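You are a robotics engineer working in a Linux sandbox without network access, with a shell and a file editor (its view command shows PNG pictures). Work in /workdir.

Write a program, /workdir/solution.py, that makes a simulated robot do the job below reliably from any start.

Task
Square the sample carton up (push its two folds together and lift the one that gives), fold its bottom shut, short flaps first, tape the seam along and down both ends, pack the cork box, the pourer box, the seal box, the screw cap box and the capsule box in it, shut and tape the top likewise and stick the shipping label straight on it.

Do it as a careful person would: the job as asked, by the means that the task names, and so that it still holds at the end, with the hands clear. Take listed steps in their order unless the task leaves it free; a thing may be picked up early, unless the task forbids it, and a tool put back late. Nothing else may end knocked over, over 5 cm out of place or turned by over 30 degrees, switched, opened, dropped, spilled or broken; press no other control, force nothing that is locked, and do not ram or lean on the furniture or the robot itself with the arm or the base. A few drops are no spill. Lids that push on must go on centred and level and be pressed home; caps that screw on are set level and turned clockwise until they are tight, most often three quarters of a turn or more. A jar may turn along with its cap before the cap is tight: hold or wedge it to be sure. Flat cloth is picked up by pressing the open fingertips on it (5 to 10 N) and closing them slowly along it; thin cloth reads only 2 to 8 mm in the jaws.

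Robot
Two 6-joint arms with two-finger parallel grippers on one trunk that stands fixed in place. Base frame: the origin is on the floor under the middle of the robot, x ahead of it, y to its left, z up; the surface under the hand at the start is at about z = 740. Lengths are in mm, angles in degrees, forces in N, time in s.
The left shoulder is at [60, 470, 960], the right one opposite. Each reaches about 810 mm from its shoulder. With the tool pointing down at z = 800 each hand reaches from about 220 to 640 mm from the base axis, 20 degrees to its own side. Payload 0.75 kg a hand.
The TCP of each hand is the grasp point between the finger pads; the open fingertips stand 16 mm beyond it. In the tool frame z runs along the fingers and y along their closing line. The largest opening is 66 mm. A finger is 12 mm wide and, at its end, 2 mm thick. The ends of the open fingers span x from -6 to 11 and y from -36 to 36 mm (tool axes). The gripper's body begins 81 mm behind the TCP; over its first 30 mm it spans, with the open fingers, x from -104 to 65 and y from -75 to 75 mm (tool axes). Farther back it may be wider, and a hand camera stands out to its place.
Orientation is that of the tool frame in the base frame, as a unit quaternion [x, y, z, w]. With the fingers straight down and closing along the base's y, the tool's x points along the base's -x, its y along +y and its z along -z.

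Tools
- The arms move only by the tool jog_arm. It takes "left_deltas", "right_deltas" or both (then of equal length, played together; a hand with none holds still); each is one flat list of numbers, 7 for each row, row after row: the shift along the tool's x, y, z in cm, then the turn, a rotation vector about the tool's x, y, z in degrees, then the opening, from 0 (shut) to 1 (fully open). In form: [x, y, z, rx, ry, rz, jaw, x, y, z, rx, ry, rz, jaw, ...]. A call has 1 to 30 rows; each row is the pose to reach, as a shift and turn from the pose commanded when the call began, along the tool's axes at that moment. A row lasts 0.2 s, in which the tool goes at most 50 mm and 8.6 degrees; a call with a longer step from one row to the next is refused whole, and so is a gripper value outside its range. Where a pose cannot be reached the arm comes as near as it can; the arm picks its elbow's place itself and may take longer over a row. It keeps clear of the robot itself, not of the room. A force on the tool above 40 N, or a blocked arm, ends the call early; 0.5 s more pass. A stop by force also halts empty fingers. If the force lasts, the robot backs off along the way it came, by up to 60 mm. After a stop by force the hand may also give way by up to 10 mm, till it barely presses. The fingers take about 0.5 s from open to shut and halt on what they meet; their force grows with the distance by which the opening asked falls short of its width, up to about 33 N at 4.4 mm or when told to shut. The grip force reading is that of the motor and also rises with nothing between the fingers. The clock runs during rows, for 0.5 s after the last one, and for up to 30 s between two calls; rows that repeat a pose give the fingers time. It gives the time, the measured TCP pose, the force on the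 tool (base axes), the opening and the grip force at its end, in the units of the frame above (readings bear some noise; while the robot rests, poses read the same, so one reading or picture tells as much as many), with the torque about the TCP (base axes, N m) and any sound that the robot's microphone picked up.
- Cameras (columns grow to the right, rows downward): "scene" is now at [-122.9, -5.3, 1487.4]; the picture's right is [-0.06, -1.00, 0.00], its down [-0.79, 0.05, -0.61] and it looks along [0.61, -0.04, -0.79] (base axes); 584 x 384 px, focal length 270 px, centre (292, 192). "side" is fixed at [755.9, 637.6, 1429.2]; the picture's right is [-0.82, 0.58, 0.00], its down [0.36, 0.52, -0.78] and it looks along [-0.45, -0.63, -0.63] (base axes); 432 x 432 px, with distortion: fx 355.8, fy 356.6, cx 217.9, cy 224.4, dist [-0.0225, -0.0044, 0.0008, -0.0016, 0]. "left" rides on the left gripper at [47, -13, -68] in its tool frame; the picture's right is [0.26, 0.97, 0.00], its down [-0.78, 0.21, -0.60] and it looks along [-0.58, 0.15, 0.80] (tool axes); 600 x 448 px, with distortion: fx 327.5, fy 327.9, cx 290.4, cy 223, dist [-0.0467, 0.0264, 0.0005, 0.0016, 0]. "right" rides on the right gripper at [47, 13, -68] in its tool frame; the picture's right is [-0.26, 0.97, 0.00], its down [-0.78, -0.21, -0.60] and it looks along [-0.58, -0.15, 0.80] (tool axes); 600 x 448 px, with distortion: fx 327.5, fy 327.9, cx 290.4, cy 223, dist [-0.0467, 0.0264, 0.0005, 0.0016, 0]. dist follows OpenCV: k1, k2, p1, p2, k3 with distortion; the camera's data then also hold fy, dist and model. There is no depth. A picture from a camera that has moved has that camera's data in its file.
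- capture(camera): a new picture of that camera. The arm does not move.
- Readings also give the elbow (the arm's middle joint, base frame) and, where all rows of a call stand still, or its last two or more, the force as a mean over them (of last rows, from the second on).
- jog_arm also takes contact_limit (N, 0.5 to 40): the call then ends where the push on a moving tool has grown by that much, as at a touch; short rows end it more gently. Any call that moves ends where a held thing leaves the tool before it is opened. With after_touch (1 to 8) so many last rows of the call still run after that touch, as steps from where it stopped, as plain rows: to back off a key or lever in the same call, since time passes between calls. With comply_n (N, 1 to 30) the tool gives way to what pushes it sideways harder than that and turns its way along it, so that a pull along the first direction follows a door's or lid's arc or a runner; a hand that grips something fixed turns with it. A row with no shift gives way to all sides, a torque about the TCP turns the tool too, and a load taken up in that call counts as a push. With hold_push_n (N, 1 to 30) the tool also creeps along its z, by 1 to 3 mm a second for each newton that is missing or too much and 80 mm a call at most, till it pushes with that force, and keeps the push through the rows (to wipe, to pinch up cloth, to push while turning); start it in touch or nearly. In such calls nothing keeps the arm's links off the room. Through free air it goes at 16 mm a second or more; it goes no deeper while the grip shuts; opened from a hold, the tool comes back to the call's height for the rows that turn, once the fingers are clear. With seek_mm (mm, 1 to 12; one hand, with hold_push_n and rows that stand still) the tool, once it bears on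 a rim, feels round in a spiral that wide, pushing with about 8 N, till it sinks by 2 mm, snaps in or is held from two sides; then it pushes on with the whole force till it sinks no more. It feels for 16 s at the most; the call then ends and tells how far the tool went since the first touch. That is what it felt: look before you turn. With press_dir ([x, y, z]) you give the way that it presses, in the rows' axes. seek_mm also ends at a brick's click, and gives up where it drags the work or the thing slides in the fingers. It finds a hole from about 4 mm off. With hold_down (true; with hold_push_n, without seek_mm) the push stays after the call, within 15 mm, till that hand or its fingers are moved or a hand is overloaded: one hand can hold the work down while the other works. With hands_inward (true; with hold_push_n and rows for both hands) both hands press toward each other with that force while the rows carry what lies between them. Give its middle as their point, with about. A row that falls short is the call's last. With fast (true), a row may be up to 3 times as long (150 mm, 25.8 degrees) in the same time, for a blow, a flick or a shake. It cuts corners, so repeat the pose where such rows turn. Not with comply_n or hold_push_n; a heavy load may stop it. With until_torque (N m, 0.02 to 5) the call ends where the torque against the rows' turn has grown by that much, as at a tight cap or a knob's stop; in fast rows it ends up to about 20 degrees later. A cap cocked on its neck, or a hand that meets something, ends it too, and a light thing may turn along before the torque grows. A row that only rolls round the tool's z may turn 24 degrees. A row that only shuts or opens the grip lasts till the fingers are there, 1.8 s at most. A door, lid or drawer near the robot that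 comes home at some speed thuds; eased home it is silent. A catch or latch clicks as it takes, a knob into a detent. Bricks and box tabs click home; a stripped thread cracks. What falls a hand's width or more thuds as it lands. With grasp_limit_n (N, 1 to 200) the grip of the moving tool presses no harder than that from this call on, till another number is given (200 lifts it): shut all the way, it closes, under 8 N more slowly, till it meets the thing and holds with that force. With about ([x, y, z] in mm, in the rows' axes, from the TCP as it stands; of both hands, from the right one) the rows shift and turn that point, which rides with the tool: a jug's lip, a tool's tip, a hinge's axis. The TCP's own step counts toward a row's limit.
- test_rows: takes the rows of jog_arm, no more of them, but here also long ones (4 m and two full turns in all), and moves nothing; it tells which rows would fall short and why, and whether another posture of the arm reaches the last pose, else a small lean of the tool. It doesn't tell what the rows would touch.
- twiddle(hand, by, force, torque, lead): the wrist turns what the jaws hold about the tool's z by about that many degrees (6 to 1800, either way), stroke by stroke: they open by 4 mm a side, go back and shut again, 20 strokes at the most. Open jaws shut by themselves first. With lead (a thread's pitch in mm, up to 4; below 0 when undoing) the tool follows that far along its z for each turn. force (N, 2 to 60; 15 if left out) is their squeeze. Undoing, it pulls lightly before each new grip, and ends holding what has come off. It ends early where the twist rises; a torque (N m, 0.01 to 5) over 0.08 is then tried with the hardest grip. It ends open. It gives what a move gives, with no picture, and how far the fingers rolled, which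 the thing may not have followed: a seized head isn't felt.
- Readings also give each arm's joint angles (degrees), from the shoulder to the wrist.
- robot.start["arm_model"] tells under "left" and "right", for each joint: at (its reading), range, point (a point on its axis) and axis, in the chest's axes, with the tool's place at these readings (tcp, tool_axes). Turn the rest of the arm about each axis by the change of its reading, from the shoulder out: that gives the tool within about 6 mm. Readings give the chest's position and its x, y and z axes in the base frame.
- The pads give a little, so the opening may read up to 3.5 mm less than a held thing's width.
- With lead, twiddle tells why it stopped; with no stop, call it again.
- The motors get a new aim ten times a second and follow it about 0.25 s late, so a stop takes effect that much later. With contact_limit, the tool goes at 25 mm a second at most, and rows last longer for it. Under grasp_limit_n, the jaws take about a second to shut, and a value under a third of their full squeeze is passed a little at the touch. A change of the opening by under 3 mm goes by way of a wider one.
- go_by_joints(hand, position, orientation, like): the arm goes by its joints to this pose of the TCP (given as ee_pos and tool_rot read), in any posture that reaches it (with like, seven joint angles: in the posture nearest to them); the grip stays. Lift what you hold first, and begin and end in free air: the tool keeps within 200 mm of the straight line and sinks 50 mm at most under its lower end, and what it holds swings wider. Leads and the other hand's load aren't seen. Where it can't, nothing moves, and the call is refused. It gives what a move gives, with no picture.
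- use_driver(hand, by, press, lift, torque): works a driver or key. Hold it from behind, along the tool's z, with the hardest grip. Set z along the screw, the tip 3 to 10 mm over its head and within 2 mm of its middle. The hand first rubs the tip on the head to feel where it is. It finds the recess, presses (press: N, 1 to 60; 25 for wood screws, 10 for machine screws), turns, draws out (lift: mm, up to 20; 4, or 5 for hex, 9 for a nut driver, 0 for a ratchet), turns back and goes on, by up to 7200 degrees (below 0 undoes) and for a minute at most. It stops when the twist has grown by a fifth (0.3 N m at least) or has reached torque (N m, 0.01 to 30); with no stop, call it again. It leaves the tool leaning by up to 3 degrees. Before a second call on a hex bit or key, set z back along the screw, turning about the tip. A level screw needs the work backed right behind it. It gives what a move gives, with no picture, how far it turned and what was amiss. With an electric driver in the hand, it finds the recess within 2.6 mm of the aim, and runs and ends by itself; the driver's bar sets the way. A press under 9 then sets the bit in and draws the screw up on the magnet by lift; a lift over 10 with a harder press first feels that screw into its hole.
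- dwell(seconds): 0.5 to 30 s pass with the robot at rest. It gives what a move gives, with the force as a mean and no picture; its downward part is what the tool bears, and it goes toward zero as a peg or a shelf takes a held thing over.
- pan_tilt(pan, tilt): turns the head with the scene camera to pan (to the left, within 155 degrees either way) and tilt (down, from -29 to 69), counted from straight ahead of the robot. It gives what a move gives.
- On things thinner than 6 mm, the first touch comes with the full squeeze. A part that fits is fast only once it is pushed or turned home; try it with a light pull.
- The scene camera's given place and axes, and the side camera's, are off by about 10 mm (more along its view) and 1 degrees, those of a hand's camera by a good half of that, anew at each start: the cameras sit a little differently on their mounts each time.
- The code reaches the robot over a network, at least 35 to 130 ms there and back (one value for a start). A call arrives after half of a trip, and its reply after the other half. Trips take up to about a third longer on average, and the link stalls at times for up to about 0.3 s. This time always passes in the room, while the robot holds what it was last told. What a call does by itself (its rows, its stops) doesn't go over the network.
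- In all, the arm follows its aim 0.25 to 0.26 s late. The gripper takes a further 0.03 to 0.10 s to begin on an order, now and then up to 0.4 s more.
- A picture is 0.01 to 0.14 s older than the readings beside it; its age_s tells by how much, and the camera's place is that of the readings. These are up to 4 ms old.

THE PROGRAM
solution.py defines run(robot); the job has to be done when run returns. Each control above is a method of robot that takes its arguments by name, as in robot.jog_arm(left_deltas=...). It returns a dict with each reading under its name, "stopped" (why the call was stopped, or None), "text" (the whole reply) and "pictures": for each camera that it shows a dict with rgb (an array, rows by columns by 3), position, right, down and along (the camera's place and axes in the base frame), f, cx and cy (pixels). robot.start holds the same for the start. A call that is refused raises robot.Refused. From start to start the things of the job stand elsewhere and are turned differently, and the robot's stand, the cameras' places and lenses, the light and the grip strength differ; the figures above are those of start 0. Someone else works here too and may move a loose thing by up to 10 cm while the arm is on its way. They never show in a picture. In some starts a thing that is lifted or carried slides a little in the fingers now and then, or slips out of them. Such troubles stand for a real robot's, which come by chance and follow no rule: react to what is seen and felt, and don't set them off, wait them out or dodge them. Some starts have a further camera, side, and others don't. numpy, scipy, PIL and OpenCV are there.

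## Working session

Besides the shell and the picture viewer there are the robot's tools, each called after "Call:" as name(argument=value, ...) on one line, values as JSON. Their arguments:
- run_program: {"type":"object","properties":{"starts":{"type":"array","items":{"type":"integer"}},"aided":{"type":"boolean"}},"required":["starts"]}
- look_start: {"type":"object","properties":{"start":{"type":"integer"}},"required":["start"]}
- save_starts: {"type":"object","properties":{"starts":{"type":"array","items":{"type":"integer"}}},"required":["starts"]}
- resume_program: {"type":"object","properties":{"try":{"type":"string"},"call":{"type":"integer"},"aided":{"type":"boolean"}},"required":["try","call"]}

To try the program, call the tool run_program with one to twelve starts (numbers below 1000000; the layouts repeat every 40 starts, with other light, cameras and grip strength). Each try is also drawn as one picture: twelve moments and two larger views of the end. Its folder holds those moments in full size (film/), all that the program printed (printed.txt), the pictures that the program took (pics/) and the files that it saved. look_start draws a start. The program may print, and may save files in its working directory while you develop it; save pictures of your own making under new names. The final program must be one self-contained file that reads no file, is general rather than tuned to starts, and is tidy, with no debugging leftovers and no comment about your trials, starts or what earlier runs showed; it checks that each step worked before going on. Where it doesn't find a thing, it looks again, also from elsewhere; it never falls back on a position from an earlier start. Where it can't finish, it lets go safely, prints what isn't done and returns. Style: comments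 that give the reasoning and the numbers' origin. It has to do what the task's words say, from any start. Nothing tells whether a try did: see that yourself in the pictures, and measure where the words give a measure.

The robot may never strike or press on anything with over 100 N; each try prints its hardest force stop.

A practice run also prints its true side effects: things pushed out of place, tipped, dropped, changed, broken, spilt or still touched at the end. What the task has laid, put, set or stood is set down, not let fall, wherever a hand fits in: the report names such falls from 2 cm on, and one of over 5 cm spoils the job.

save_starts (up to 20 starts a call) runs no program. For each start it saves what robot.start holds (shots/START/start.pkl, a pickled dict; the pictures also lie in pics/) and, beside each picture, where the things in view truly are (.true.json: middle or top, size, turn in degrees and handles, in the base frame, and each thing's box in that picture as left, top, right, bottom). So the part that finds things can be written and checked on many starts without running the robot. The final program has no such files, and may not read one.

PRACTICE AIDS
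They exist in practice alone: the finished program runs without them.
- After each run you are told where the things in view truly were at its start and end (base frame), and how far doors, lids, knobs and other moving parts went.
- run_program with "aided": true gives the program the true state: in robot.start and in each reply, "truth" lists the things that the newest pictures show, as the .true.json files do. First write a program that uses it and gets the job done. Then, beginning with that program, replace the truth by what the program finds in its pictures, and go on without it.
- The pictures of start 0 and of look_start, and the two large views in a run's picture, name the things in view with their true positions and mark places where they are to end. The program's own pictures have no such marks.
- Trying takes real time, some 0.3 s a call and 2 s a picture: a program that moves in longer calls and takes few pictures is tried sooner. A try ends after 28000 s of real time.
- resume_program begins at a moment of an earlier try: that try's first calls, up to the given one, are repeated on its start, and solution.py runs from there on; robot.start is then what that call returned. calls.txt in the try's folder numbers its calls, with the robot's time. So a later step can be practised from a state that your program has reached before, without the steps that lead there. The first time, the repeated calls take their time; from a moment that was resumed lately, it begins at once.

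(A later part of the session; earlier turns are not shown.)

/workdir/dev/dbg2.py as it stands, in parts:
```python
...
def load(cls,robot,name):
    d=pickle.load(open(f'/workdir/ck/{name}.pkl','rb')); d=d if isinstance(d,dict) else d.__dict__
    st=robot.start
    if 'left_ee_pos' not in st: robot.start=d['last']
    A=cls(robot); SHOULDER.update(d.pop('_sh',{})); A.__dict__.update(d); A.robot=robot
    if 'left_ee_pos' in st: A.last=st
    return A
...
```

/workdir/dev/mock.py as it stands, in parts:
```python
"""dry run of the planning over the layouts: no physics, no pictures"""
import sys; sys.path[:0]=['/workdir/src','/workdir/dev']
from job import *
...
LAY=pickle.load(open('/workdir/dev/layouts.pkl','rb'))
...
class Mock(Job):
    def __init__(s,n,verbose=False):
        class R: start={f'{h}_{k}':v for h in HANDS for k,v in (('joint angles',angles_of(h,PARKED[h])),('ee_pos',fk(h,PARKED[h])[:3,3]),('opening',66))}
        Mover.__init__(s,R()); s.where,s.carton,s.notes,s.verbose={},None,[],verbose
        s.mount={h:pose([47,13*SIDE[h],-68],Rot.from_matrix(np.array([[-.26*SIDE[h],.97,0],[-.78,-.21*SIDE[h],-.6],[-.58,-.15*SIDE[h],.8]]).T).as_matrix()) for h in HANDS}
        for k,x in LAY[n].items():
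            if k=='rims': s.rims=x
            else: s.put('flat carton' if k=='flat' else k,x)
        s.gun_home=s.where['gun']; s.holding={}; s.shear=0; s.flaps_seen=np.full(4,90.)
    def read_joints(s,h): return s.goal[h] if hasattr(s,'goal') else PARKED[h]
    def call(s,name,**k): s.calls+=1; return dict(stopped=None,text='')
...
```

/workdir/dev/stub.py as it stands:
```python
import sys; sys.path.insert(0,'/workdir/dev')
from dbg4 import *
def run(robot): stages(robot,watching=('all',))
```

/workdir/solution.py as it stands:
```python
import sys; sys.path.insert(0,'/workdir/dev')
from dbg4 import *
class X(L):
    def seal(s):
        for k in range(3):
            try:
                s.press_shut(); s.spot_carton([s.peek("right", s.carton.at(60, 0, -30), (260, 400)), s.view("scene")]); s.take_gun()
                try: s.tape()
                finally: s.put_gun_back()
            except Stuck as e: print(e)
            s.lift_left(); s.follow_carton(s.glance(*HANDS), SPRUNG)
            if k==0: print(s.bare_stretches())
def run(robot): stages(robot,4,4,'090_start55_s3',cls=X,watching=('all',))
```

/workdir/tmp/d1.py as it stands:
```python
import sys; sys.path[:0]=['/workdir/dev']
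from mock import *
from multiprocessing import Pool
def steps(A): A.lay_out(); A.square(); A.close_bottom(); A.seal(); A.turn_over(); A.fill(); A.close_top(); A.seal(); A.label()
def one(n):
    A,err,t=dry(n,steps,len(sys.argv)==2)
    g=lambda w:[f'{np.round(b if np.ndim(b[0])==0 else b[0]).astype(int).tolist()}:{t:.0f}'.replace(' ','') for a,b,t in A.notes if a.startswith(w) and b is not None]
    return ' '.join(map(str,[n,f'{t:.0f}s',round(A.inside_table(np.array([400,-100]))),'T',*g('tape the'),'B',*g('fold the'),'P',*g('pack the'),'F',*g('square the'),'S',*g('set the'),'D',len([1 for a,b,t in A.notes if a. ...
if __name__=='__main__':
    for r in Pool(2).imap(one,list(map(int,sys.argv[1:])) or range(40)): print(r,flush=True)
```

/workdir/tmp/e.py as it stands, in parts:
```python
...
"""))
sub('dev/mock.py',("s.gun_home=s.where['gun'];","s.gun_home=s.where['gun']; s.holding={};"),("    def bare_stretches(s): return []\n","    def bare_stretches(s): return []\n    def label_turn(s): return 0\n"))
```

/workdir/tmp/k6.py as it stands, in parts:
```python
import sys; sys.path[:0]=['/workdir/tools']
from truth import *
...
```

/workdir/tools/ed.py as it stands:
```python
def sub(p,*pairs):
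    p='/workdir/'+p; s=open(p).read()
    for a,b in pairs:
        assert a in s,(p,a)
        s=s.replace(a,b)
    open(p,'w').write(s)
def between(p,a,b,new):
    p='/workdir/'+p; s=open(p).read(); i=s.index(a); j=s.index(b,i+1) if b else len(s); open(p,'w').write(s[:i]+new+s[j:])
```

```bash
cd /workdir && export OMP_NUM_THREADS=1 OPENBLAS_NUM_THREADS=1; python - <<'E'
import pickle,glob,numpy as np,sys
sys.path[:0]=['/workdir/dev']
from mock import *
O=[]
for f in sorted(glob.glob('ck/0[89]*_s0.pkl')):
    if '098' in f or 'start98' in f: continue
    try: d=pickle.load(open(f,'rb'))
    except Exception as e: continue
    O+=[np.degrees(d['offset'][h]) for h in HANDS]
O=np.array(O); print(len(O),O.std(0),np.abs(O).max(0))
E
cat > tmp/p1.py <<'E'
import sys; sys.path.insert(0,'/workdir/tools')
from ed import *
sub('dev/mock.py',("for k,x in LAY[n].items():","""rng=np.random.default_rng(n); noisy=n>=40
        for h in HANDS: s.offset[h]=np.radians(rng.normal(0,1,6)*[1.3,.4,.3,3.5,2.5,2.5])*noisy; SHOULDER[h]=RATED_SHOULDER[h]+rng.normal(0,3,3)*[1,1,0]*noisy
        common=rng.normal(0,1,3)*[4,4,0]*noisy
        for k,x in LAY[n%40].items():"""),("else k,x)","else k,x+common+rng.normal(0,1,3)*[2,2,1]*noisy)"),
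 ("    def read_joints(s,h): return s.goal[h] if hasattr(s,'goal') else PARKED[h]","    def read_joints(s,h): return s.goal[h]-s.offset[h] if hasattr(s,'goal') else PARKED[h]"))
E
python tmp/p1.py; time python tmp/d1.py 26 30 18 66 70 58
```

```text
54 [0.8 0.3 0.4 2.5 1.6 2.1] [2.5 0.8 0.8 5.6 3.9 5.2]
26 25s 191 T [370,-190,-49]:10 B [360,-130,-90]:16 P [355,-40,-77,1]:7 F [400,-120,-90]:12 S [400,360,0]:10 [300,340,90]:11 [520,340,30]:10 D 0 
30 31s 232 T [370,-190,-49]:10 B [360,-145,-90]:12 P [355,-40,-77,0]:6 F [340,-160,-90]:11 S [400,360,0]:16 [500,340,90]:11 [300,360,0]:10 [600,340,90]:12 D 1 
18 46s 217 T [355,-210,-52]:6 B [345,-130,-85]:16 P [355,-40,-77,1]:2 F [340,-160,-80]:11 S [440,320,0]:9 [600,320,300]:8 [260,300,180]:11 D 0 
66 51s 191 T [370,-190,-49]:6 B [360,-130,-90]:20 P [355,-40,-77,1]:2 F [400,-120,-90]:13 S [400,360,0]:10 [520,360,0]:10 [300,320,90]:14 D 0 
70 32s 232 T [370,-200,-52]:9 B [360,-145,-90]:14 P [355,-40,-77,0]:6 F [340,-160,-90]:11 S [400,360,0]:12 [280,360,0]:15 [500,340,90]:9 [580,360,0]:9 [400,260,0]:12 D 1 
58 45s 217 T [355,-210,-52]:8 B [345,-145,-90]:11 P [355,-40,-77,1]:5 F [340,-120,-80]:11 S [440,320,0]:11 [600,320,0]:8 [260,300,180]:10 D 0 
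real	2m8.165s
user	3m46.815s
sys	0m1.669s
```

```bash
cd /workdir && cp dev/stub.py solution.py; rm -rf runs/0[0-7]*/view_*.pkl; export OMP_NUM_THREADS=1 OPENBLAS_NUM_THREADS=1; rm -rf /tmp/dry; mkdir -p /tmp/dry; cp -r src dev /tmp/dry/; sed -i 's#/workdir/src#/tmp/dry/src#; s#/workdir/dev#/tmp/dry/dev#g' /tmp/dry/dev/mock.py; sed 's#/workdir/dev#/tmp/dry/dev#; s/Pool(2)/Pool(1)/' tmp/d1.py > /tmp/dry/d1.py; (nohup nice -n 19 python /tmp/dry/d1.py $(seq 40 119) > tmp/dry1.txt 2>&1 &)
```

```text
(no output)
```

Call:
run_program(starts=[106,110,98,61,62,63,65,67], aided=true)

```text
start 106: the program ran to its end; ended at 1226 s after 719 calls; force stops 0; side effects: none; picture: runs/096_start106/film.png
truly, at the start (base frame, mm): sample carton middle [428.0, -140.0, 742.0], turned -90.0 degrees; cork box middle [295.0, 75.0, 759.0], turned -87.0 degrees; sample carton inside top [383.0, -140.0, 828.0], turned -90.0 degrees; pourer box middle [366.0, 53.0, 760.0], turned -93.0 degrees; seal box middle [450.0, 64.0, 757.0], turned 164.0 degrees; screw cap box middle [292.0, 189.0, 758.0], turned 85.0 degrees; capsule box middle [438.0, 238.0, 760.0], turned -9.0 degrees; shipping label middle [572.0, 122.0, 815.0], turned -80.0 degrees; sample carton left bottom flap middle [338.0, -105.0, 749.0], turned to 0.0 degrees (shut 90.0, open 0.0); sample carton front bottom flap middle [334.0, -140.0, 742.0], turned to 0.0 degrees (shut 90.0, open 0.0); sample carton left wall middle [428.0, -105.0, 749.0], turned to 2.0 degrees (shut 90.0, open 0.0); sample carton back bottom flap middle [334.0, -310.0, 752.0], turned to 0.0 degrees (shut 90.0, open 0.0); sample carton left top flap middle [518.0, -105.0, 749.0], turned to 0.0 degrees (shut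 90.0, open 0.0); sample carton front top flap middle [522.0, -140.0, 742.0], turned to 0.0 degrees (shut 90.0, open 0.0); sample carton back wall middle [428.0, -310.0, 752.0], turned to 178.0 degrees (shut 90.0, open 0.0); label feeder middle [598.0, 127.0, 777.0], turned -80.0 degrees
truly, at the end (base frame, mm): sample carton middle [443.0, -143.0, 792.0], turned -45.0 degrees; cork box middle [432.0, -255.0, 766.0], turned -44.0 degrees; sample carton inside top [382.0, -205.0, 748.0], turned -45.0 degrees; pourer box middle [432.0, -250.0, 805.0], turned 135.0 degrees; seal box middle [375.0, -135.0, 764.0], turned -46.0 degrees; screw cap box middle [331.0, -192.0, 765.0], turned -42.0 degrees; capsule box middle [334.0, -193.0, 803.0], turned 137.0 degrees; shipping label middle [412.0, -173.0, 845.0], turned -135.0 degrees; red tape gun middle [418.0, -572.0, 769.0], turned 2.0 degrees; clamp disc middle [325.0, 765.0, 750.0], turned -90.0 degrees
truly, parts that move: sample carton left bottom flap turns from 90 (shut) to 0 (open) degrees: 0 at the start, 0 to 92.3 on the way, 89.7 at the end; sample carton front bottom flap turns from 90 (shut) to 0 (open) degrees: 0 at the start, -0.7 to 90.3 on the way, 90 at the end; sample carton left wall turns from 90 (shut) to 0 (open) degrees: 2 at the start, 2 to 124.8 on the way, 89.6 at the end; sample carton back bottom flap turns from 90 (shut) to 0 (open) degrees: 0 at the start, -1.1 to 90.3 on the way, 90 at the end; sample carton left top flap turns from 90 (shut) to 0 (open) degrees: 0 at the start, 0 to 100 on the way, 90 at the end; sample carton front top flap turns from 90 (shut) to 0 (open) degrees: 0 at the start, -0.4 to 90.3 on the way, 90.3 at the end; sample carton back wall turns from 90 (shut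) to 0 (open) degrees: 178 at the start, 55.2 to 178 on the way, 90.4 at the end; sample carton right bottom flap turns from 90 (shut) to 0 (open) degrees: -0 at the start, -0 to 102 on the way, 89.7 at the end
Trying again, as the right arm finds no free way to [ 385. -405.  828.].

start 110: the program ran to its end; ended at 911 s after 564 calls; force stops 1, the hardest at 42 N; side effects: carton gun is still touched; picture: runs/096_start110/film.png
truly, at the start (base frame, mm): sample carton middle [345.0, -165.0, 742.0], turned -90.0 degrees; cork box middle [204.0, 140.0, 759.0], turned -89.0 degrees; sample carton inside top [300.0, -165.0, 828.0], turned -90.0 degrees; pourer box middle [320.0, 50.0, 760.0], turned -93.0 degrees; seal box middle [396.0, 2.0, 757.0], turned -111.0 degrees; screw cap box middle [325.0, 245.0, 758.0], turned -2.0 degrees; capsule box middle [409.0, 156.0, 760.0], turned 58.0 degrees; shipping label middle [505.0, 60.0, 815.0], turned -90.0 degrees; red tape gun middle [374.0, -606.0, 769.0], turned 10.0 degrees; sample carton back top flap middle [439.0, -335.0, 752.0], turned to 0.0 degrees (shut 90.0, open 0.0); label feeder middle [531.0, 60.0, 777.0], turned -90.0 degrees; sample carton back wall middle [345.0, -335.0, 752.0], turned to 178.0 degrees (shut 90.0, open 0.0); sample carton left wall middle [345.0, -130.0, 749.0], turned to 2.0 degrees (shut 90.0, open 0.0); leaflet middle [709.0, -270.0, 873.0], turned -90.0 degrees; sample carton left bottom flap middle [255.0, -130.0, 749.0], turned to 0.0 degrees (shut 90.0, open 0.0); sample carton left top flap middle [435.0, -130.0, 749.0], turned to 0.0 degrees (shut 90.0, open 0.0)
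truly, at the end (base frame, mm): sample carton middle [305.0, -259.0, 876.0], turned -47.0 degrees; cork box middle [579.0, 282.0, 759.0], turned -120.0 degrees; sample carton inside top [369.0, -201.0, 921.0], turned -47.0 degrees; pourer box middle [494.0, 325.0, 760.0], turned -120.0 degrees; seal box middle [378.0, 281.0, 757.0], turned -179.0 degrees; screw cap box middle [400.0, 360.0, 758.0], turned 1.0 degrees; capsule box middle [281.0, 361.0, 760.0], turned 0.0 degrees; shipping label middle [505.0, 60.0, 815.0], turned -90.0 degrees; red tape gun middle [408.0, -744.0, 767.0], turned 8.0 degrees; sample carton left bottom flap middle [316.0, -143.0, 925.0], turned to 87.5 degrees (shut 90.0, open 0.0); sample carton back bottom flap middle [408.0, -165.0, 954.0], turned to 52.0 degrees (shut 90.0, open 0.0); sample carton front bottom flap middle [330.0, -236.0, 954.0], turned to 52.2 degrees (shut 90.0, open 0.0); sample carton left wall middle [286.0, -111.0, 876.0], turned to 89.8 degrees (shut 90.0, open 0.0); sample carton right bottom flap middle [422.0, -258.0, 925.0], turned to 87.5 degrees (shut 90.0, open 0.0); sample carton back wall middle [433.0, -142.0, 876.0], turned to 90.2 degrees (shut 90.0, open 0.0); sample carton left top flap middle [286.0, -111.0, 787.0], turned to 0.0 degrees (shut 90.0, open 0.0)
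truly, parts that move: sample carton back top flap turns from 90 (shut) to 0 (open) degrees: 0 at the start, -1.4 to 1.5 on the way, -1.3 at the end; sample carton back wall turns from 90 (shut) to 0 (open) degrees: 178 at the start, 51 to 178 on the way, 90.2 at the end; sample carton left wall turns from 90 (shut) to 0 (open) degrees: 2 at the start, 2 to 129 on the way, 89.8 at the end; sample carton left bottom flap turns from 90 (shut) to 0 (open) degrees: 0 at the start, 0 to 100.1 on the way, 87.5 at the end; sample carton left top flap turns from 90 (shut) to 0 (open) degrees: 0 at the start, 0 to 0 on the way, 0 at the end; sample carton back bottom flap turns from 90 (shut) to 0 (open) degrees: 0 at the start, 0 to 90.3 on the way, 52 at the end; sample carton front top flap turns from 90 (shut) to 0 (open) degrees: 0 at the start, 0 to 2.1 on the way, 2.1 at the end; sample carton front bottom flap turns from 90 (shut) to 0 (open) degrees: 0 at the start, 0 to 90.3 on the way, 52.2 at the end
Trying again, as there is no way to draw the cork box nearer.
Trying again, as there is no way to draw the cork box nearer.
Trying again, as there is no way to draw the cork box nearer.
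Trying again, as the tape gun is not in the jaws.
Trying again, as the gun does not give.
Trying again, as the gun does not give.
FAILED seal Stuck('the way to the gun does not give')

start 98: the program ran to its end; ended at 1182 s after 722 calls; force stops 2, the hardest at 45 N; side effects: none; picture: runs/096_start98/film.png
truly, at the start (base frame, mm): sample carton middle [320.0, -260.0, 742.0], turned -95.0 degrees; cork box middle [305.0, -55.0, 759.0], turned 85.0 degrees; sample carton inside top [276.0, -257.0, 828.0], turned -95.0 degrees; pourer box middle [340.0, 207.0, 760.0], turned -74.0 degrees; seal box middle [399.0, -18.0, 757.0], turned -70.0 degrees; screw cap box middle [253.0, 99.0, 758.0], turned -175.0 degrees; capsule box middle [448.0, 220.0, 760.0], turned -36.0 degrees; shipping label middle [551.0, -18.0, 815.0], turned -100.0 degrees; sample carton back top flap middle [399.0, -438.0, 752.0], turned to 0.0 degrees (shut 90.0, open 0.0); sample carton back wall middle [306.0, -430.0, 752.0], turned to 178.0 degrees (shut 90.0, open 0.0); sample carton front top flap middle [414.0, -268.0, 742.0], turned to 0.0 degrees (shut 90.0, open 0.0); sample carton left top flap middle [413.0, -233.0, 749.0], turned to 0.0 degrees (shut 90.0, open 0.0); sample carton left wall middle [323.0, -225.0, 749.0], turned to 2.0 degrees (shut 90.0, open 0.0); sample carton back bottom flap middle [212.0, -422.0, 752.0], turned to 0.0 degrees (shut 90.0, open 0.0); label feeder middle [577.0, -23.0, 777.0], turned -100.0 degrees; leaflet middle [683.0, -332.0, 873.0], turned -99.0 degrees
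truly, at the end (base frame, mm): sample carton middle [442.0, -144.0, 792.0], turned -47.0 degrees; cork box middle [414.0, -245.0, 766.0], turned 134.0 degrees; sample carton inside top [379.0, -203.0, 748.0], turned -47.0 degrees; pourer box middle [414.0, -244.0, 805.0], turned -46.0 degrees; seal box middle [381.0, -141.0, 764.0], turned 131.0 degrees; screw cap box middle [325.0, -190.0, 765.0], turned 134.0 degrees; capsule box middle [323.0, -183.0, 803.0], turned -46.0 degrees; shipping label middle [411.0, -168.0, 845.0], turned -137.0 degrees; red tape gun middle [384.0, -671.0, 769.0], turned 29.0 degrees; clamp disc middle [275.0, 715.0, 750.0], turned -90.0 degrees
truly, parts that move: sample carton back top flap turns from 90 (shut) to 0 (open) degrees: 0 at the start, -1 to 90.3 on the way, 89.7 at the end; sample carton back wall turns from 90 (shut) to 0 (open) degrees: 178 at the start, 48.6 to 178 on the way, 90.5 at the end; sample carton front top flap turns from 90 (shut) to 0 (open) degrees: 0 at the start, 0 to 90.3 on the way, 90.2 at the end; sample carton left top flap turns from 90 (shut) to 0 (open) degrees: 0 at the start, 0 to 99.7 on the way, 89.9 at the end; sample carton left wall turns from 90 (shut) to 0 (open) degrees: 2 at the start, 2 to 131.4 on the way, 89.5 at the end; sample carton back bottom flap turns from 90 (shut) to 0 (open) degrees: 0 at the start, -1.5 to 90.3 on the way, 90 at the end; sample carton front bottom flap turns from 90 (shut) to 0 (open) degrees: 0 at the start, -1.2 to 90.3 on the way, 90 at the end; sample carton left bottom flap turns from 90 (shut) to 0 (open) degrees: 0 at the start, 0 to 94 on the way, 89.7 at the end
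Trying again, as the carton does not give.

start 61: the program ran to its end; ended at 1103 s after 707 calls; force stops 1, the hardest at 40 N; side effects: none; picture: runs/096_start61/film.png
truly, at the start (base frame, mm): sample carton middle [471.0, -64.0, 742.0], turned -94.0 degrees; cork box middle [328.0, 128.0, 759.0], turned 94.0 degrees; sample carton inside top [427.0, -61.0, 828.0], turned -94.0 degrees; pourer box middle [407.0, 133.0, 760.0], turned -103.0 degrees; seal box middle [522.0, 172.0, 757.0], turned -100.0 degrees; screw cap box middle [351.0, 303.0, 758.0], turned 11.0 degrees; capsule box middle [605.0, 275.0, 760.0], turned 88.0 degrees; shipping label middle [628.0, 136.0, 815.0], turned -103.0 degrees; sample carton front bottom flap middle [378.0, -58.0, 742.0], turned to 0.0 degrees (shut 90.0, open 0.0); sample carton left bottom flap middle [384.0, -23.0, 749.0], turned to 0.0 degrees (shut 90.0, open 0.0); sample carton back bottom flap middle [366.0, -227.0, 752.0], turned to 0.0 degrees (shut 90.0, open 0.0); sample carton left wall middle [474.0, -29.0, 749.0], turned to 2.0 degrees (shut 90.0, open 0.0); sample carton back wall middle [460.0, -234.0, 752.0], turned to 178.0 degrees (shut 90.0, open 0.0); sample carton left top flap middle [563.0, -35.0, 749.0], turned to 0.0 degrees (shut 90.0, open 0.0); sample carton front top flap middle [565.0, -71.0, 742.0], turned to 0.0 degrees (shut 90.0, open 0.0); sample carton back top flap middle [553.0, -240.0, 752.0], turned to 0.0 degrees (shut 90.0, open 0.0)
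truly, at the end (base frame, mm): cork box middle [415.0, -244.0, 766.0], turned -47.0 degrees; sample carton inside top [375.0, -204.0, 748.0], turned -46.0 degrees; seal box middle [372.0, -138.0, 764.0], turned 133.0 degrees; screw cap box middle [317.0, -183.0, 765.0], turned -46.0 degrees; capsule box middle [330.0, -185.0, 803.0], turned -44.0 degrees; shipping label middle [406.0, -174.0, 845.0], turned -136.0 degrees
truly, parts that move: sample carton front bottom flap turns from 90 (shut) to 0 (open) degrees: 0 at the start, 0 to 90.3 on the way, 90 at the end; sample carton left bottom flap turns from 90 (shut) to 0 (open) degrees: 0 at the start, 0 to 102.4 on the way, 89.7 at the end; sample carton back bottom flap turns from 90 (shut) to 0 (open) degrees: 0 at the start, 0 to 90.3 on the way, 90 at the end; sample carton left wall turns from 90 (shut) to 0 (open) degrees: 2 at the start, 2 to 128.5 on the way, 89.8 at the end; sample carton back wall turns from 90 (shut) to 0 (open) degrees: 178 at the start, 51.5 to 178 on the way, 90.2 at the end; sample carton left top flap turns from 90 (shut) to 0 (open) degrees: 0 at the start, -0.5 to 99.9 on the way, 90 at the end; sample carton front top flap turns from 90 (shut) to 0 (open) degrees: 0 at the start, -0.3 to 90.3 on the way, 90.3 at the end; sample carton back top flap turns from 90 (shut) to 0 (open) degrees: 0 at the start, -1.3 to 90.3 on the way, 89.8 at the end

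start 62: the program ran to its end; ended at 1210 s after 763 calls; force stops 1, the hardest at 40 N; side effects: none; picture: runs/096_start62/film.png
truly, at the start (base frame, mm): sample carton middle [494.0, -156.0, 742.0], turned -85.0 degrees; cork box middle [380.0, 78.0, 759.0], turned 98.0 degrees; sample carton inside top [450.0, -160.0, 828.0], turned -85.0 degrees; pourer box middle [449.0, 311.0, 760.0], turned 148.0 degrees; seal box middle [546.0, 113.0, 757.0], turned -178.0 degrees; screw cap box middle [423.0, 198.0, 758.0], turned -174.0 degrees; capsule box middle [638.0, 231.0, 760.0], turned 51.0 degrees; shipping label middle [660.0, 101.0, 815.0], turned -93.0 degrees; sample carton left bottom flap middle [401.0, -129.0, 749.0], turned to 0.0 degrees (shut 90.0, open 0.0); sample carton front bottom flap middle [401.0, -164.0, 742.0], turned to 0.0 degrees (shut 90.0, open 0.0); sample carton left wall middle [491.0, -121.0, 749.0], turned to 2.0 degrees (shut 90.0, open 0.0); sample carton back bottom flap middle [416.0, -333.0, 752.0], turned to 0.0 degrees (shut 90.0, open 0.0); sample carton left top flap middle [581.0, -113.0, 749.0], turned to 0.0 degrees (shut 90.0, open 0.0)
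truly, at the end (base frame, mm): sample carton middle [470.0, -129.0, 792.0], turned -45.0 degrees; cork box middle [448.0, -233.0, 766.0], turned -44.0 degrees; sample carton inside top [408.0, -191.0, 748.0], turned -45.0 degrees; pourer box middle [447.0, -231.0, 805.0], turned 136.0 degrees; seal box middle [401.0, -120.0, 764.0], turned 136.0 degrees; screw cap box middle [352.0, -176.0, 765.0], turned 137.0 degrees; capsule box middle [360.0, -180.0, 803.0], turned -45.0 degrees; shipping label middle [437.0, -159.0, 845.0], turned -135.0 degrees
truly, parts that move: sample carton left bottom flap turns from 90 (shut) to 0 (open) degrees: 0 at the start, 0 to 114.8 on the way, 89.7 at the end; sample carton front bottom flap turns from 90 (shut) to 0 (open) degrees: 0 at the start, -0.7 to 90.3 on the way, 90 at the end; sample carton left wall turns from 90 (shut) to 0 (open) degrees: 2 at the start, 2 to 130.5 on the way, 89.7 at the end; sample carton back bottom flap turns from 90 (shut) to 0 (open) degrees: 0 at the start, 0 to 90.3 on the way, 90 at the end; sample carton left top flap turns from 90 (shut) to 0 (open) degrees: 0 at the start, 0 to 99.7 on the way, 90 at the end; sample carton front top flap turns from 90 (shut) to 0 (open) degrees: 0 at the start, -0.3 to 90.3 on the way, 90.3 at the end; sample carton back wall turns from 90 (shut) to 0 (open) degrees: 178 at the start, 49.5 to 178 on the way, 90.3 at the end; sample carton back top flap turns from 90 (shut) to 0 (open) degrees: 0 at the start, -1 to 90.3 on the way, 89.8 at the end

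start 63: the program ran to its end; ended at 1127 s after 696 calls; force stops 0; side effects: none; picture: runs/096_start63/film.png
truly, at the start (base frame, mm): cork box middle [316.0, 66.0, 759.0], turned 163.0 degrees; sample carton inside top [252.0, -140.0, 828.0], turned -82.0 degrees; pourer box middle [387.0, 320.0, 760.0], turned -26.0 degrees; seal box middle [459.0, 110.0, 757.0], turned 56.0 degrees; screw cap box middle [308.0, 187.0, 758.0], turned -158.0 degrees; capsule box middle [533.0, 224.0, 760.0], turned -40.0 degrees; shipping label middle [564.0, 85.0, 815.0], turned -102.0 degrees; sample carton left wall middle [291.0, -99.0, 749.0], turned to 2.0 degrees (shut 90.0, open 0.0); sample carton left top flap middle [380.0, -86.0, 749.0], turned to 0.0 degrees (shut 90.0, open 0.0); sample carton front top flap middle [389.0, -121.0, 742.0], turned to 0.0 degrees (shut 90.0, open 0.0); sample carton left bottom flap middle [202.0, -111.0, 749.0], turned to 0.0 degrees (shut 90.0, open 0.0); sample carton front bottom flap middle [203.0, -146.0, 742.0], turned to 0.0 degrees (shut 90.0, open 0.0); sample carton back wall middle [319.0, -302.0, 752.0], turned to 178.0 degrees (shut 90.0, open 0.0); sample carton back top flap middle [412.0, -289.0, 752.0], turned to 0.0 degrees (shut 90.0, open 0.0); sample carton back bottom flap middle [226.0, -315.0, 752.0], turned to 0.0 degrees (shut 90.0, open 0.0); label feeder middle [589.0, 79.0, 777.0], turned -102.0 degrees
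truly, at the end (base frame, mm): cork box middle [425.0, -234.0, 766.0], turned 131.0 degrees; sample carton inside top [388.0, -192.0, 748.0], turned -48.0 degrees; seal box middle [386.0, -119.0, 764.0], turned -47.0 degrees; screw cap box middle [332.0, -174.0, 765.0], turned 132.0 degrees; shipping label middle [419.0, -158.0, 845.0], turned -137.0 degrees
truly, parts that move: sample carton left wall turns from 90 (shut) to 0 (open) degrees: 2 at the start, 2 to 128.1 on the way, 89.8 at the end; sample carton left top flap turns from 90 (shut) to 0 (open) degrees: 0 at the start, 0 to 99.7 on the way, 90 at the end; sample carton front top flap turns from 90 (shut) to 0 (open) degrees: 0 at the start, -0.8 to 90.3 on the way, 90.2 at the end; sample carton left bottom flap turns from 90 (shut) to 0 (open) degrees: 0 at the start, 0 to 99.6 on the way, 89.7 at the end; sample carton front bottom flap turns from 90 (shut) to 0 (open) degrees: 0 at the start, -0.1 to 90.3 on the way, 90 at the end; sample carton back wall turns from 90 (shut) to 0 (open) degrees: 178 at the start, 51.9 to 178 on the way, 90.2 at the end; sample carton back top flap turns from 90 (shut) to 0 (open) degrees: 0 at the start, -0.7 to 90.3 on the way, 89.7 at the end; sample carton back bottom flap turns from 90 (shut) to 0 (open) degrees: 0 at the start, 0 to 90.3 on the way, 90 at the end

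start 65: the program ran to its end; ended at 1070 s after 681 calls; force stops 0; side effects: none; picture: runs/096_start65/film.png
truly, at the start (base frame, mm): sample carton middle [395.0, -165.0, 742.0], turned -90.0 degrees; cork box middle [285.0, 40.0, 759.0], turned -86.0 degrees; sample carton inside top [350.0, -165.0, 828.0], turned -90.0 degrees; pourer box middle [370.0, 50.0, 760.0], turned -93.0 degrees; seal box middle [449.0, 78.0, 757.0], turned 107.0 degrees; screw cap box middle [309.0, 194.0, 758.0], turned 158.0 degrees; capsule box middle [454.0, 171.0, 760.0], turned 5.0 degrees; shipping label middle [555.0, 60.0, 815.0], turned -90.0 degrees; sample carton left wall middle [395.0, -130.0, 749.0], turned to 2.0 degrees (shut 90.0, open 0.0); sample carton left bottom flap middle [305.0, -130.0, 749.0], turned to 0.0 degrees (shut 90.0, open 0.0); sample carton front bottom flap middle [301.0, -165.0, 742.0], turned to 0.0 degrees (shut 90.0, open 0.0); sample carton back wall middle [395.0, -335.0, 752.0], turned to 178.0 degrees (shut 90.0, open 0.0); sample carton left top flap middle [485.0, -130.0, 749.0], turned to 0.0 degrees (shut 90.0, open 0.0); sample carton front top flap middle [489.0, -165.0, 742.0], turned to 0.0 degrees (shut 90.0, open 0.0); sample carton back bottom flap middle [301.0, -335.0, 752.0], turned to 0.0 degrees (shut 90.0, open 0.0); sample carton right wall middle [395.0, -370.0, 745.0], turned to 2.0 degrees (shut 90.0, open 0.0)
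truly, at the end (base frame, mm): cork box middle [423.0, -253.0, 766.0], turned 131.0 degrees; sample carton inside top [384.0, -210.0, 748.0], turned -49.0 degrees; pourer box middle [418.0, -249.0, 805.0], turned 131.0 degrees; seal box middle [388.0, -143.0, 764.0], turned -47.0 degrees; screw cap box middle [330.0, -187.0, 765.0], turned -48.0 degrees; capsule box middle [334.0, -185.0, 803.0], turned -47.0 degrees; shipping label middle [420.0, -177.0, 845.0], turned -139.0 degrees; red tape gun middle [429.0, -605.0, 769.0], turned 10.0 degrees; clamp disc middle [325.0, 765.0, 750.0], turned -90.0 degrees
truly, parts that move: sample carton left wall turns from 90 (shut) to 0 (open) degrees: 2 at the start, 2 to 129.9 on the way, 89.8 at the end; sample carton left bottom flap turns from 90 (shut) to 0 (open) degrees: 0 at the start, 0 to 99.6 on the way, 89.7 at the end; sample carton front bottom flap turns from 90 (shut) to 0 (open) degrees: 0 at the start, 0 to 90.3 on the way, 90 at the end; sample carton back wall turns from 90 (shut) to 0 (open) degrees: 178 at the start, 50.1 to 178 on the way, 90.2 at the end; sample carton left top flap turns from 90 (shut) to 0 (open) degrees: 0 at the start, 0 to 99.7 on the way, 90 at the end; sample carton front top flap turns from 90 (shut) to 0 (open) degrees: 0 at the start, -0.5 to 90.3 on the way, 90.3 at the end; sample carton back bottom flap turns from 90 (shut) to 0 (open) degrees: 0 at the start, 0 to 90.3 on the way, 90 at the end; sample carton right wall turns from 90 (shut) to 0 (open) degrees: 2 at the start, 2 to 129.9 on the way, 89.8 at the end

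start 67: the program ran to its end; ended at 1158 s after 678 calls; force stops 0; side effects: none; picture: runs/096_start67/film.png
truly, at the start (base frame, mm): sample carton middle [429.0, -126.0, 742.0], turned -85.0 degrees; cork box middle [389.0, 145.0, 759.0], turned 5.0 degrees; sample carton inside top [385.0, -130.0, 828.0], turned -85.0 degrees; pourer box middle [505.0, 105.0, 760.0], turned 130.0 degrees; seal box middle [498.0, 212.0, 757.0], turned 4.0 degrees; screw cap box middle [369.0, 318.0, 758.0], turned 30.0 degrees; capsule box middle [578.0, 308.0, 760.0], turned 149.0 degrees; shipping label middle [607.0, 177.0, 815.0], turned -91.0 degrees; sample carton left bottom flap middle [336.0, -99.0, 749.0], turned to 0.0 degrees (shut 90.0, open 0.0); sample carton front bottom flap middle [336.0, -134.0, 742.0], turned to 0.0 degrees (shut 90.0, open 0.0); sample carton left wall middle [426.0, -91.0, 749.0], turned to 2.0 degrees (shut 90.0, open 0.0); label feeder middle [633.0, 177.0, 777.0], turned -91.0 degrees; sample carton back bottom flap middle [350.0, -303.0, 752.0], turned to 0.0 degrees (shut 90.0, open 0.0); sample carton left top flap middle [516.0, -84.0, 749.0], turned to 0.0 degrees (shut 90.0, open 0.0); sample carton front top flap middle [523.0, -118.0, 742.0], turned to 0.0 degrees (shut 90.0, open 0.0); sample carton back wall middle [444.0, -296.0, 752.0], turned to 178.0 degrees (shut 90.0, open 0.0)
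truly, at the end (base frame, mm): cork box middle [413.0, -245.0, 766.0], turned -49.0 degrees; sample carton inside top [377.0, -204.0, 748.0], turned -47.0 degrees; pourer box middle [422.0, -250.0, 805.0], turned 132.0 degrees; seal box middle [387.0, -134.0, 764.0], turned -47.0 degrees; screw cap box middle [327.0, -187.0, 765.0], turned -47.0 degrees; capsule box middle [333.0, -191.0, 803.0], turned -47.0 degrees; shipping label middle [410.0, -172.0, 845.0], turned -136.0 degrees
truly, parts that move: sample carton left bottom flap turns from 90 (shut) to 0 (open) degrees: 0 at the start, 0 to 104.4 on the way, 89.7 at the end; sample carton front bottom flap turns from 90 (shut) to 0 (open) degrees: 0 at the start, 0 to 90.3 on the way, 90 at the end; sample carton left wall turns from 90 (shut) to 0 (open) degrees: 2 at the start, 2 to 127.1 on the way, 89.6 at the end; sample carton back bottom flap turns from 90 (shut) to 0 (open) degrees: 0 at the start, 0 to 90.3 on the way, 90 at the end; sample carton left top flap turns from 90 (shut) to 0 (open) degrees: 0 at the start, 0 to 98.5 on the way, 89.9 at the end; sample carton front top flap turns from 90 (shut) to 0 (open) degrees: 0 at the start, -0.1 to 90.3 on the way, 90.2 at the end; sample carton back wall turns from 90 (shut) to 0 (open) degrees: 178 at the start, 52.9 to 178 on the way, 90.4 at the end; sample carton right bottom flap turns from 90 (shut) to 0 (open) degrees: -0 at the start, -0 to 100.3 on the way, 89.7 at the end
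```

```bash
cd /workdir; cp -r src src_096; cat tools/sum.sh; cut -c1-200 runs/096_start110/log.txt | grep -v "spot \(pourer\|seal\|screw\|capsule\)" | awk '/===== 2/,/===== 3/' | grep -v watch | head -60; cat tmp/dry1.txt | cut -c1-200
```

```text
#!/bin/bash
# sum.sh RUNPREFIX: troubles etc. per start
for d in /workdir/runs/$1_start*; do echo "## $(basename $d) $(grep -c heights $d/log.txt) cracks, $(grep -c 'watch held' $d/log.txt) nudges"; awk '/=====/{st=$3$4} /trouble|stopped in|Stuck:|Error| label \[|heard:.*thud/{print st, $0}' $d/log.txt | sed 's/array//g; s/  */ /g; s/\[ /[/g; s/ None$//; s/(the readings.*//' | cut -c1-${W:-130}; done
57 ===== 2 square t 135.3 cpu 21
57 v23 square the carton [ 340. -160.  -90.] 10.0
57 v23 pick screw cap Grip(end=0, tilt=0, lean=0, slack=17) 12.0
66 v25 set the screw cap box aside ((400, 360, 0), Grip(end=0, tilt=0, lean=0, slack=8)) 11.0
75 v29 pick capsule Grip(end=0, tilt=0, lean=0, slack=17) 6.5
82 v31 set the capsule box aside ((280, 360, 0), Grip(end=0, tilt=0, lean=0, slack=8)) 15.0
91 v35 pick pourer Grip(end=0, tilt=0, lean=0, slack=17) 16.0
97 v37 set the pourer box aside ((500, 320, 60), Grip(end=0, tilt=0, lean=0, slack=8)) 12.7
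108 v41 pick seal Grip(end=0, tilt=0, lean=0, slack=17) 2.0
117 v43 set the seal box aside ((380, 280, 0), Grip(end=0, tilt=0, lean=0, slack=8)) 9.4
126 v47 draw the cork box nearer ('right', array([ 25. , -43.3]), 25, 55, 0) -3.3
126 v47 trouble there is no way to draw the cork box nearer None
131 v48 spot gun [ 521. -635.   10.] 91.8
131 v48 spot label [508.  58.  -0.] 100.0
131 v48 spot cork [210. 140.  90.] 78.6
131 v48 spot flat carton [ 348. -166.  -90.] 100.0
131 v48 square the carton [ 340. -160.  -90.] 12.7
131 v48 draw the cork box nearer ('left', array([25. , 43.3]), -25, 78, 0) 1.0
132 REPLY None ["left hand out of reach, approached as far as the arm can: row 29 (row 29: the arm would meet the robot's body; short by 3.0 mm and 1.0 degrees)"]
136 v50 spot cork [206. 140.  90.] 100.0
137 REPLY None ["left hand out of reach, approached as far as the arm can: row 7 (row 7: the arm would meet the robot's body; short by 7.0 mm and 1.0 degrees)"]
139 v52 spot cork [238. 188.  94.] 10.6
140 REPLY None ["left hand out of reach, approached as far as the arm can: row 1 (row 1: the arm would meet the robot's body; short by 29.0 mm and 5.0 degrees)"]
142 v54 spot cork [205. 140.  91.] 91.2
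142 v54 draw the cork box nearer ('left', array([25. , 43.3]), -25, 78, 0) -2.4
142 v54 trouble there is no way to draw the cork box nearer None
147 v55 spot gun [ 521. -635.   10.] 91.8
147 v55 spot label [509.  58.  -0.] 100.0
147 v55 spot cork [209. 140.  90.] 64.3
147 v55 spot flat carton [ 348. -166.  -90.] 100.0
147 v55 square the carton [ 340. -160.  -90.] 12.8
147 v55 draw the cork box nearer ('left', array([25. , 43.3]), -25, 78, 0) 0.2
148 REPLY None ["left hand out of reach, approached as far as the arm can: row 29 (row 29: the arm would meet the robot's body; short by 9.0 mm and 2.0 degrees)"]
153 v57 spot cork [205. 142.  91.] 100.0
154 REPLY None ["left hand out of reach, approached as far as the arm can: row 5 (row 5: the arm would meet the robot's body; short by 5.0 mm and 0.0 degrees)"]
156 v59 spot cork [185. 158.   1.] 58.6
156 v59 draw the cork box nearer ('right', array([ 45.  , -77.94]), 25, 55, 90) -15.7
156 v59 trouble there is no way to draw the cork box nearer None
161 v60 spot gun [ 521. -636.   10.] 91.8
161 v60 spot label [509.  58.  -0.] 100.0
161 v60 spot cork [189. 159.   1.] 42.9
161 v60 spot flat carton [ 348. -166.  -90.] 100.0
161 v60 square the carton [ 340. -160.  -90.] 12.8
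161 v60 pick cork Grip(end=1, tilt=30, lean=-12, slack=20) 0.7
163 REPLY None ["left hand out of reach, approached as far as the arm can: row 7 (row 7: the arm would meet the robot's body; short by 4.0 mm and 1.0 degrees)"]
168 v62 spot cork [207. 139.  90.] 100.0
168 v62 pick cork Grip(end=1, tilt=0, lean=-22, slack=20) -9.9
168 v62 draw the cork box nearer ('right', array([ 25. , -43.3]), 25, 55, 0) -1.5
175 v64 spot cork [208. 141.  90.] 100.0
176 REPLY None ["right hand out of reach, approached as far as the arm can: row 6 (row 6: the arm would meet the robot's body; short by 3.0 mm and 0.0 degrees)"]
178 v66 spot cork [233.  98.  90.] None
181 v68 spot cork [219. 116. 100.] 23.1
184 v70 spot cork [219. 116. 100.] 64.3
184 v70 draw the cork box nearer ('left', array([45.  , 77.94]), -25, 78, 0) 10.0
190 v72 spot cork [214. 120.  92.] 82.0
193 v74 spot cork [213. 122.  92.] 80.4
196 v76 spot cork [258. 196.  92.] 98.2
196 v76 pick cork Grip(end=0, tilt=0, lean=0, slack=17) 6.3
199 v78 spot cork [257. 189.  92.] 97.3
202 v78 set the cork box aside ((580, 280, 60), Grip(end=0, tilt=0, lean=0, slack=8)) 11.6
40 26s 244 T [370,-190,-49]:8 B [360,-130,-90]:19 P [355,-40,-77,1]:6 F [360,-100,-90]:14 S [500,400,0]:10 D 0 
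41 23s 157 T [370,-200,-49]:10 B [360,-130,-90]:20 P [355,-40,-77,1]:9 F [420,-60,-100]:11 S [460,420,120]:10 D 0 
42 29s 104 T [400,-180,-49]:6 B [405,-130,-90]:16 P [355,-40,-77,1]:8 F [496,-111,-91]:12 S [400,400,0]:10 [520,380,0]:10 [500,200,270]:8 [400,400,0]:16 D 0 
43 28s 156 T [370,-190,-49]:9 B [360,-130,-90]:21 P [355,-40,-77,1]:7 F [380,-200,-80]:14 S [420,360,0]:10 [520,340,60]:9 [440,220,90]:8 D 0 
44 66s 164 T [385,-190,-49]:8 B [360,-130,-90]:14 P [355,-40,-77,1]:4 F [380,-100,-80]:12 S [400,400,30]:10 D 0 
45 78s 188 T [370,-190,-49]:9 B [360,-130,-90]:17 P [355,-40,-77,1]:5 F [380,-80,-100]:12 S [360,420,30]:12 [480,440,0]:11 D 0 
46 27s 183 T [355,-210,-52]:8 B [360,-130,-90]:20 P [355,-40,-77,1]:6 F [340,-160,-80]:12 S [400,320,0]:9 [520,160,330]:8 [560,300,0]:11 D 0 
47 22s 154 T [370,-200,-52]:10 B [360,-130,-90]:20 P [355,-40,-77,1]:8 F [380,-140,-80]:14 S [400,380,0]:10 [500,360,60]:10 D 0 
48 23s 157 T [385,-200,-52]:8 B [360,-130,-90]:17 P [355,-40,-77,1]:9 F [440,-160,-90]:12 S [320,340,210]:10 [460,340,30]:11 D 0 
49 24s 176 T [370,-190,-49]:11 B [360,-130,-90]:15 P [355,-40,-77,1]:9 F [340,-120,-80]:10 S [400,400,0]:12 [560,240,120]:12 D 0 
50 32s 176 T [370,-200,-52]:6 B [360,-130,-90]:13 P [355,-40,-77,1]:6 F [420,-160,-90]:13 S [440,380,120]:9 D 0 
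51 26s 160 T [370,-190,-49]:10 B [360,-130,-90]:18 P [355,-40,-77,1]:6 F [440,-100,-100]:13 S [440,380,30]:11 [560,380,60]:14 [380,200,60]:8 D 0 
52 24s 176 T [355,-210,-52]:7 B [360,-130,-90]:16 P [355,-40,-77,1]:8 F [393,-112,-90]:13 S [400,380,30]:10 [280,380,60]:9 D 0 
53 26s 152 T [370,-190,-49]:9 B [360,-130,-90]:19 P [355,-40,-77,1]:7 F [412,-153,-72]:12 S [400,360,0]:11 [520,360,0]:10 [480,140,240]:8 D 1 
54 26s 188 T [370,-200,-49]:7 B [360,-130,-90]:18 P [355,-40,-77,1]:7 F [340,-120,-80]:12 S [400,400,30]:12 D 0 
55 56s 179 T [385,-200,-52]:6 B [345,-130,-90]:14 P [355,-40,-77,1]:2 F [360,-220,-90]:12 S [420,300,0]:13 [280,300,180]:11 [520,280,240]:14 D 0 
56 28s 149 T [370,-190,-49]:7 B [360,-145,-90]:16 P [355,-40,-77,1]:6 F [454,-177,-83]:11 S [400,360,0]:10 [520,360,0]:14 [300,120,90]:9 [280,340,90]:9 [300,120,270]:16 [380,260,30]:14 D 0 
57 26s 161 T [370,-200,-52]:9 B [360,-130,-90]:17 P [355,-40,-77,1]:7 F [440,-60,-90]:14 S [360,420,30]:12 D 0 
58 51s 217 T [355,-210,-52]:8 B [345,-145,-90]:11 P [355,-40,-77,1]:5 F [340,-120,-80]:11 S [440,320,0]:11 [600,320,0]:8 [260,300,180]:10 D 0 
59 26s 147 T [385,-190,-49]:8 B [360,-130,-90]:19 P [355,-40,-77,1]:9 F [358,-199,-81]:16 S [400,360,0]:10 [280,340,90]:11 [280,120,270]:11 [520,360,0]:12 [420,360,0]:10 D 0 
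60 30s 184 T [370,-190,-49]:11 B [360,-130,-90]:20 P [355,-40,-77,1]:7 F [399,-22,-91]:14 S [420,400,90]:12 [500,400,0]:9 D 1 
61 30s 168 T [370,-190,-49]:11 B [360,-130,-90]:20 P [355,-40,-77,1]:8 F [460,-60,-100]:14 S [400,400,0]:9 [520,400,60]:12 [480,300,60]:8 D 0 
62 34s 104 T [400,-200,-52]:5 B [405,-130,-90]:19 P [355,-40,-77,1]:9 F [460,-120,-80]:13 S [360,380,30]:12 [480,400,0]:14 [440,300,30]:8 D 0 
63 38s 199 T [370,-200,-52]:7 B [360,-130,-90]:14 P [355,-40,-77,1]:7 F [340,-140,-90]:15 S [520,380,90]:8 [280,380,30]:9 D 0 
64 35s 160 T [385,-200,-52]:6 B [360,-130,-90]:14 P [355,-40,-77,1]:7 F [400,-80,-80]:13 S [340,420,60]:10 [460,440,0]:10 D 0 
65 29s 188 T [370,-190,-49]:12 B [360,-130,-90]:18 P [355,-40,-77,1]:8 F [395,-163,-90]:12 S [400,360,0]:10 [280,340,90]:12 [520,360,0]:10 D 1 
66 64s 191 T [370,-190,-49]:6 B [360,-130,-90]:20 P [355,-40,-77,1]:2 F [400,-120,-90]:13 S [400,360,0]:10 [520,360,0]:10 [300,320,90]:14 D 0 
67 31s 157 T [370,-200,-52]:9 B [360,-130,-90]:13 P [355,-40,-77,1]:7 F [400,-100,-90]:11 S [460,380,120]:11 [460,380,300]:14 D 1 
68 56s 188 T [385,-190,-49]:8 B [360,-130,-90]:13 P [355,-40,-77,1]:4 F [340,-220,-100]:12 S [460,300,0]:16 [560,300,0]:10 [460,220,0]:10 [580,200,0]:12 D 0 
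69 26s 169 T [370,-190,-49]:9 B [360,-130,-90]:20 P [355,-40,-77,1]:5 F [451,-66,-89]:14 S [400,400,120]:13 [300,400,90]:12 D 0 
70 36s 232 T [370,-200,-52]:9 B [360,-145,-90]:14 P [355,-40,-77,0]:6 F [340,-160,-90]:11 S [400,360,0]:12 [280,360,0]:15 [500,340,90]:9 [580,360,0]:9 [400,260,0]:12 D 1 
71 32s 159 T [370,-190,-49]:9 B [360,-130,-90]:14 P [355,-40,-77,1]:6 F [400,-180,-80]:13 S [400,340,30]:12 [300,320,90]:9 [520,360,0]:14 [580,280,0]:10 D 0 
72 30s 149 T [370,-190,-49]:9 B [360,-130,-90]:20 P [355,-40,-77,1]:7 F [420,-140,-100]:15 S [400,360,0]:11 [520,360,0]:10 [360,260,60]:8 D 0 
73 27s 106 T [400,-180,-49]:6 B [405,-130,-90]:12 P [355,-40,-77,1]:9 F [489,-115,-89]:14 S [400,400,0]:12 [540,400,30]:11 [600,340,30]:10 D 1 
74 24s 138 T [385,-190,-49]:7 B [360,-130,-90]:10 P [355,-40,-77,1]:7 F [380,-80,-90]:13 S [340,400,60]:9 D 0 
75 23s 166 T [370,-190,-49]:9 B [360,-130,-90]:15 P [355,-40,-77,1]:7 F [440,-160,-80]:13 S [400,360,0]:10 [500,340,90]:13 [300,320,30]:9 D 0 
76 26s 157 T [370,-190,-49]:8 B [360,-130,-90]:14 P [355,-40,-77,1]:7 F [440,-100,-90]:14 S [380,400,30]:10 D 0 
77 24s 192 T [385,-190,-49]:9 B [360,-130,-90]:15 P [355,-40,-77,1]:7 F [360,-60,-80]:11 S D 0 
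78 21s 147 T [385,-190,-49]:9 B [360,-130,-90]:15 P [355,-40,-77,1]:7 F [448,-163,-89]:11 S [400,340,30]:13 [520,340,60]:9 [280,120,270]:9 [280,320,90]:10 D 0 
79 21s 142 T [370,-190,-49]:8 B [360,-130,-90]:13 P [355,-40,-77,1]:6 F [359,-153,-84]:14 S [560,320,90]:14 [480,220,30]:9 [340,40,60]:8 [380,180,90]:10 D 0 
80 25s 244 T [385,-200,-52]:6 B [360,-130,-90]:20 P [355,-40,-77,1]:8 F [380,-80,-100]:11 S [480,400,30]:10 D 0 
81 44s 157 T [370,-200,-52]:7 B [360,-130,-90]:14 P [355,-40,-77,1]:4 F [400,-60,-100]:11 S [460,440,90]:12 D 0 
82 26s 104 T [385,-200,-52]:3 B [405,-130,-90]:20 P [355,-40,-77,1]:7 F [488,-117,-90]:13 S [360,380,240]:11 [480,380,120]:12 [500,220,60]:8 [400,400,0]:16 D 0 
83 24s 156 T [370,-200,-52]:10 B [360,-130,-90]:19 P [355,-40,-77,1]:8 F [380,-200,-80]:14 S [420,360,0]:10 [540,360,0]:12 [460,260,240]:10 D 0 
84 22s 164 T [355,-210,-52]:8 B [360,-130,-90]:20 P [355,-40,-77,1]:7 F [376,-98,-75]:12 S [400,420,30]:13 D 0 
85 25s 188 T [385,-200,-52]:6 B [360,-130,-90]:17 P [355,-40,-77,1]:6 F [400,-80,-100]:13 S [360,420,30]:14 [480,440,0]:11 D 0 
86 25s 183 T [370,-190,-49]:11 B [360,-130,-90]:18 P [355,-40,-77,1]:8 F [340,-160,-80]:13 S [400,320,0]:9 [560,300,0]:8 [540,180,30]:11 D 0 
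87 22s 154 T [385,-190,-49]:11 B [360,-130,-90]:18 P [355,-40,-77,1]:7 F [380,-160,-80]:12 S [400,380,30]:12 [500,360,90]:11 D 0 
88 22s 157 T [385,-200,-52]:9 B [360,-130,-90]:18 P [355,-40,-77,1]:9 F [448,-164,-90]:12 S [400,360,0]:9 [520,340,0]:9 D 0 
89 25s 176 T [370,-200,-49]:8 B [360,-145,-90]:15 P [355,-40,-77,1]:8 F [360,-80,-80]:10 S [400,400,0]:12 [280,380,60]:11 D 0 
90 51s 176 T [385,-200,-52]:6 B [360,-130,-90]:18 P [355,-40,-77,1]:2 F [420,-160,-90]:13 S [340,380,30]:9 [460,380,120]:10 D 0 
91 21s 160 T [385,-190,-49]:11 B [360,-130,-90]:15 P [355,-40,-77,1]:8 F [430,-116,-99]:13 S [440,380,30]:9 [560,380,60]:14 D 0 
92 25s 176 T [370,-190,-49]:9 B [360,-130,-90]:17 P [355,-40,-77,1]:7 F [400,-100,-90]:10 S [400,380,30]:10 [280,380,60]:12 D 0 
```

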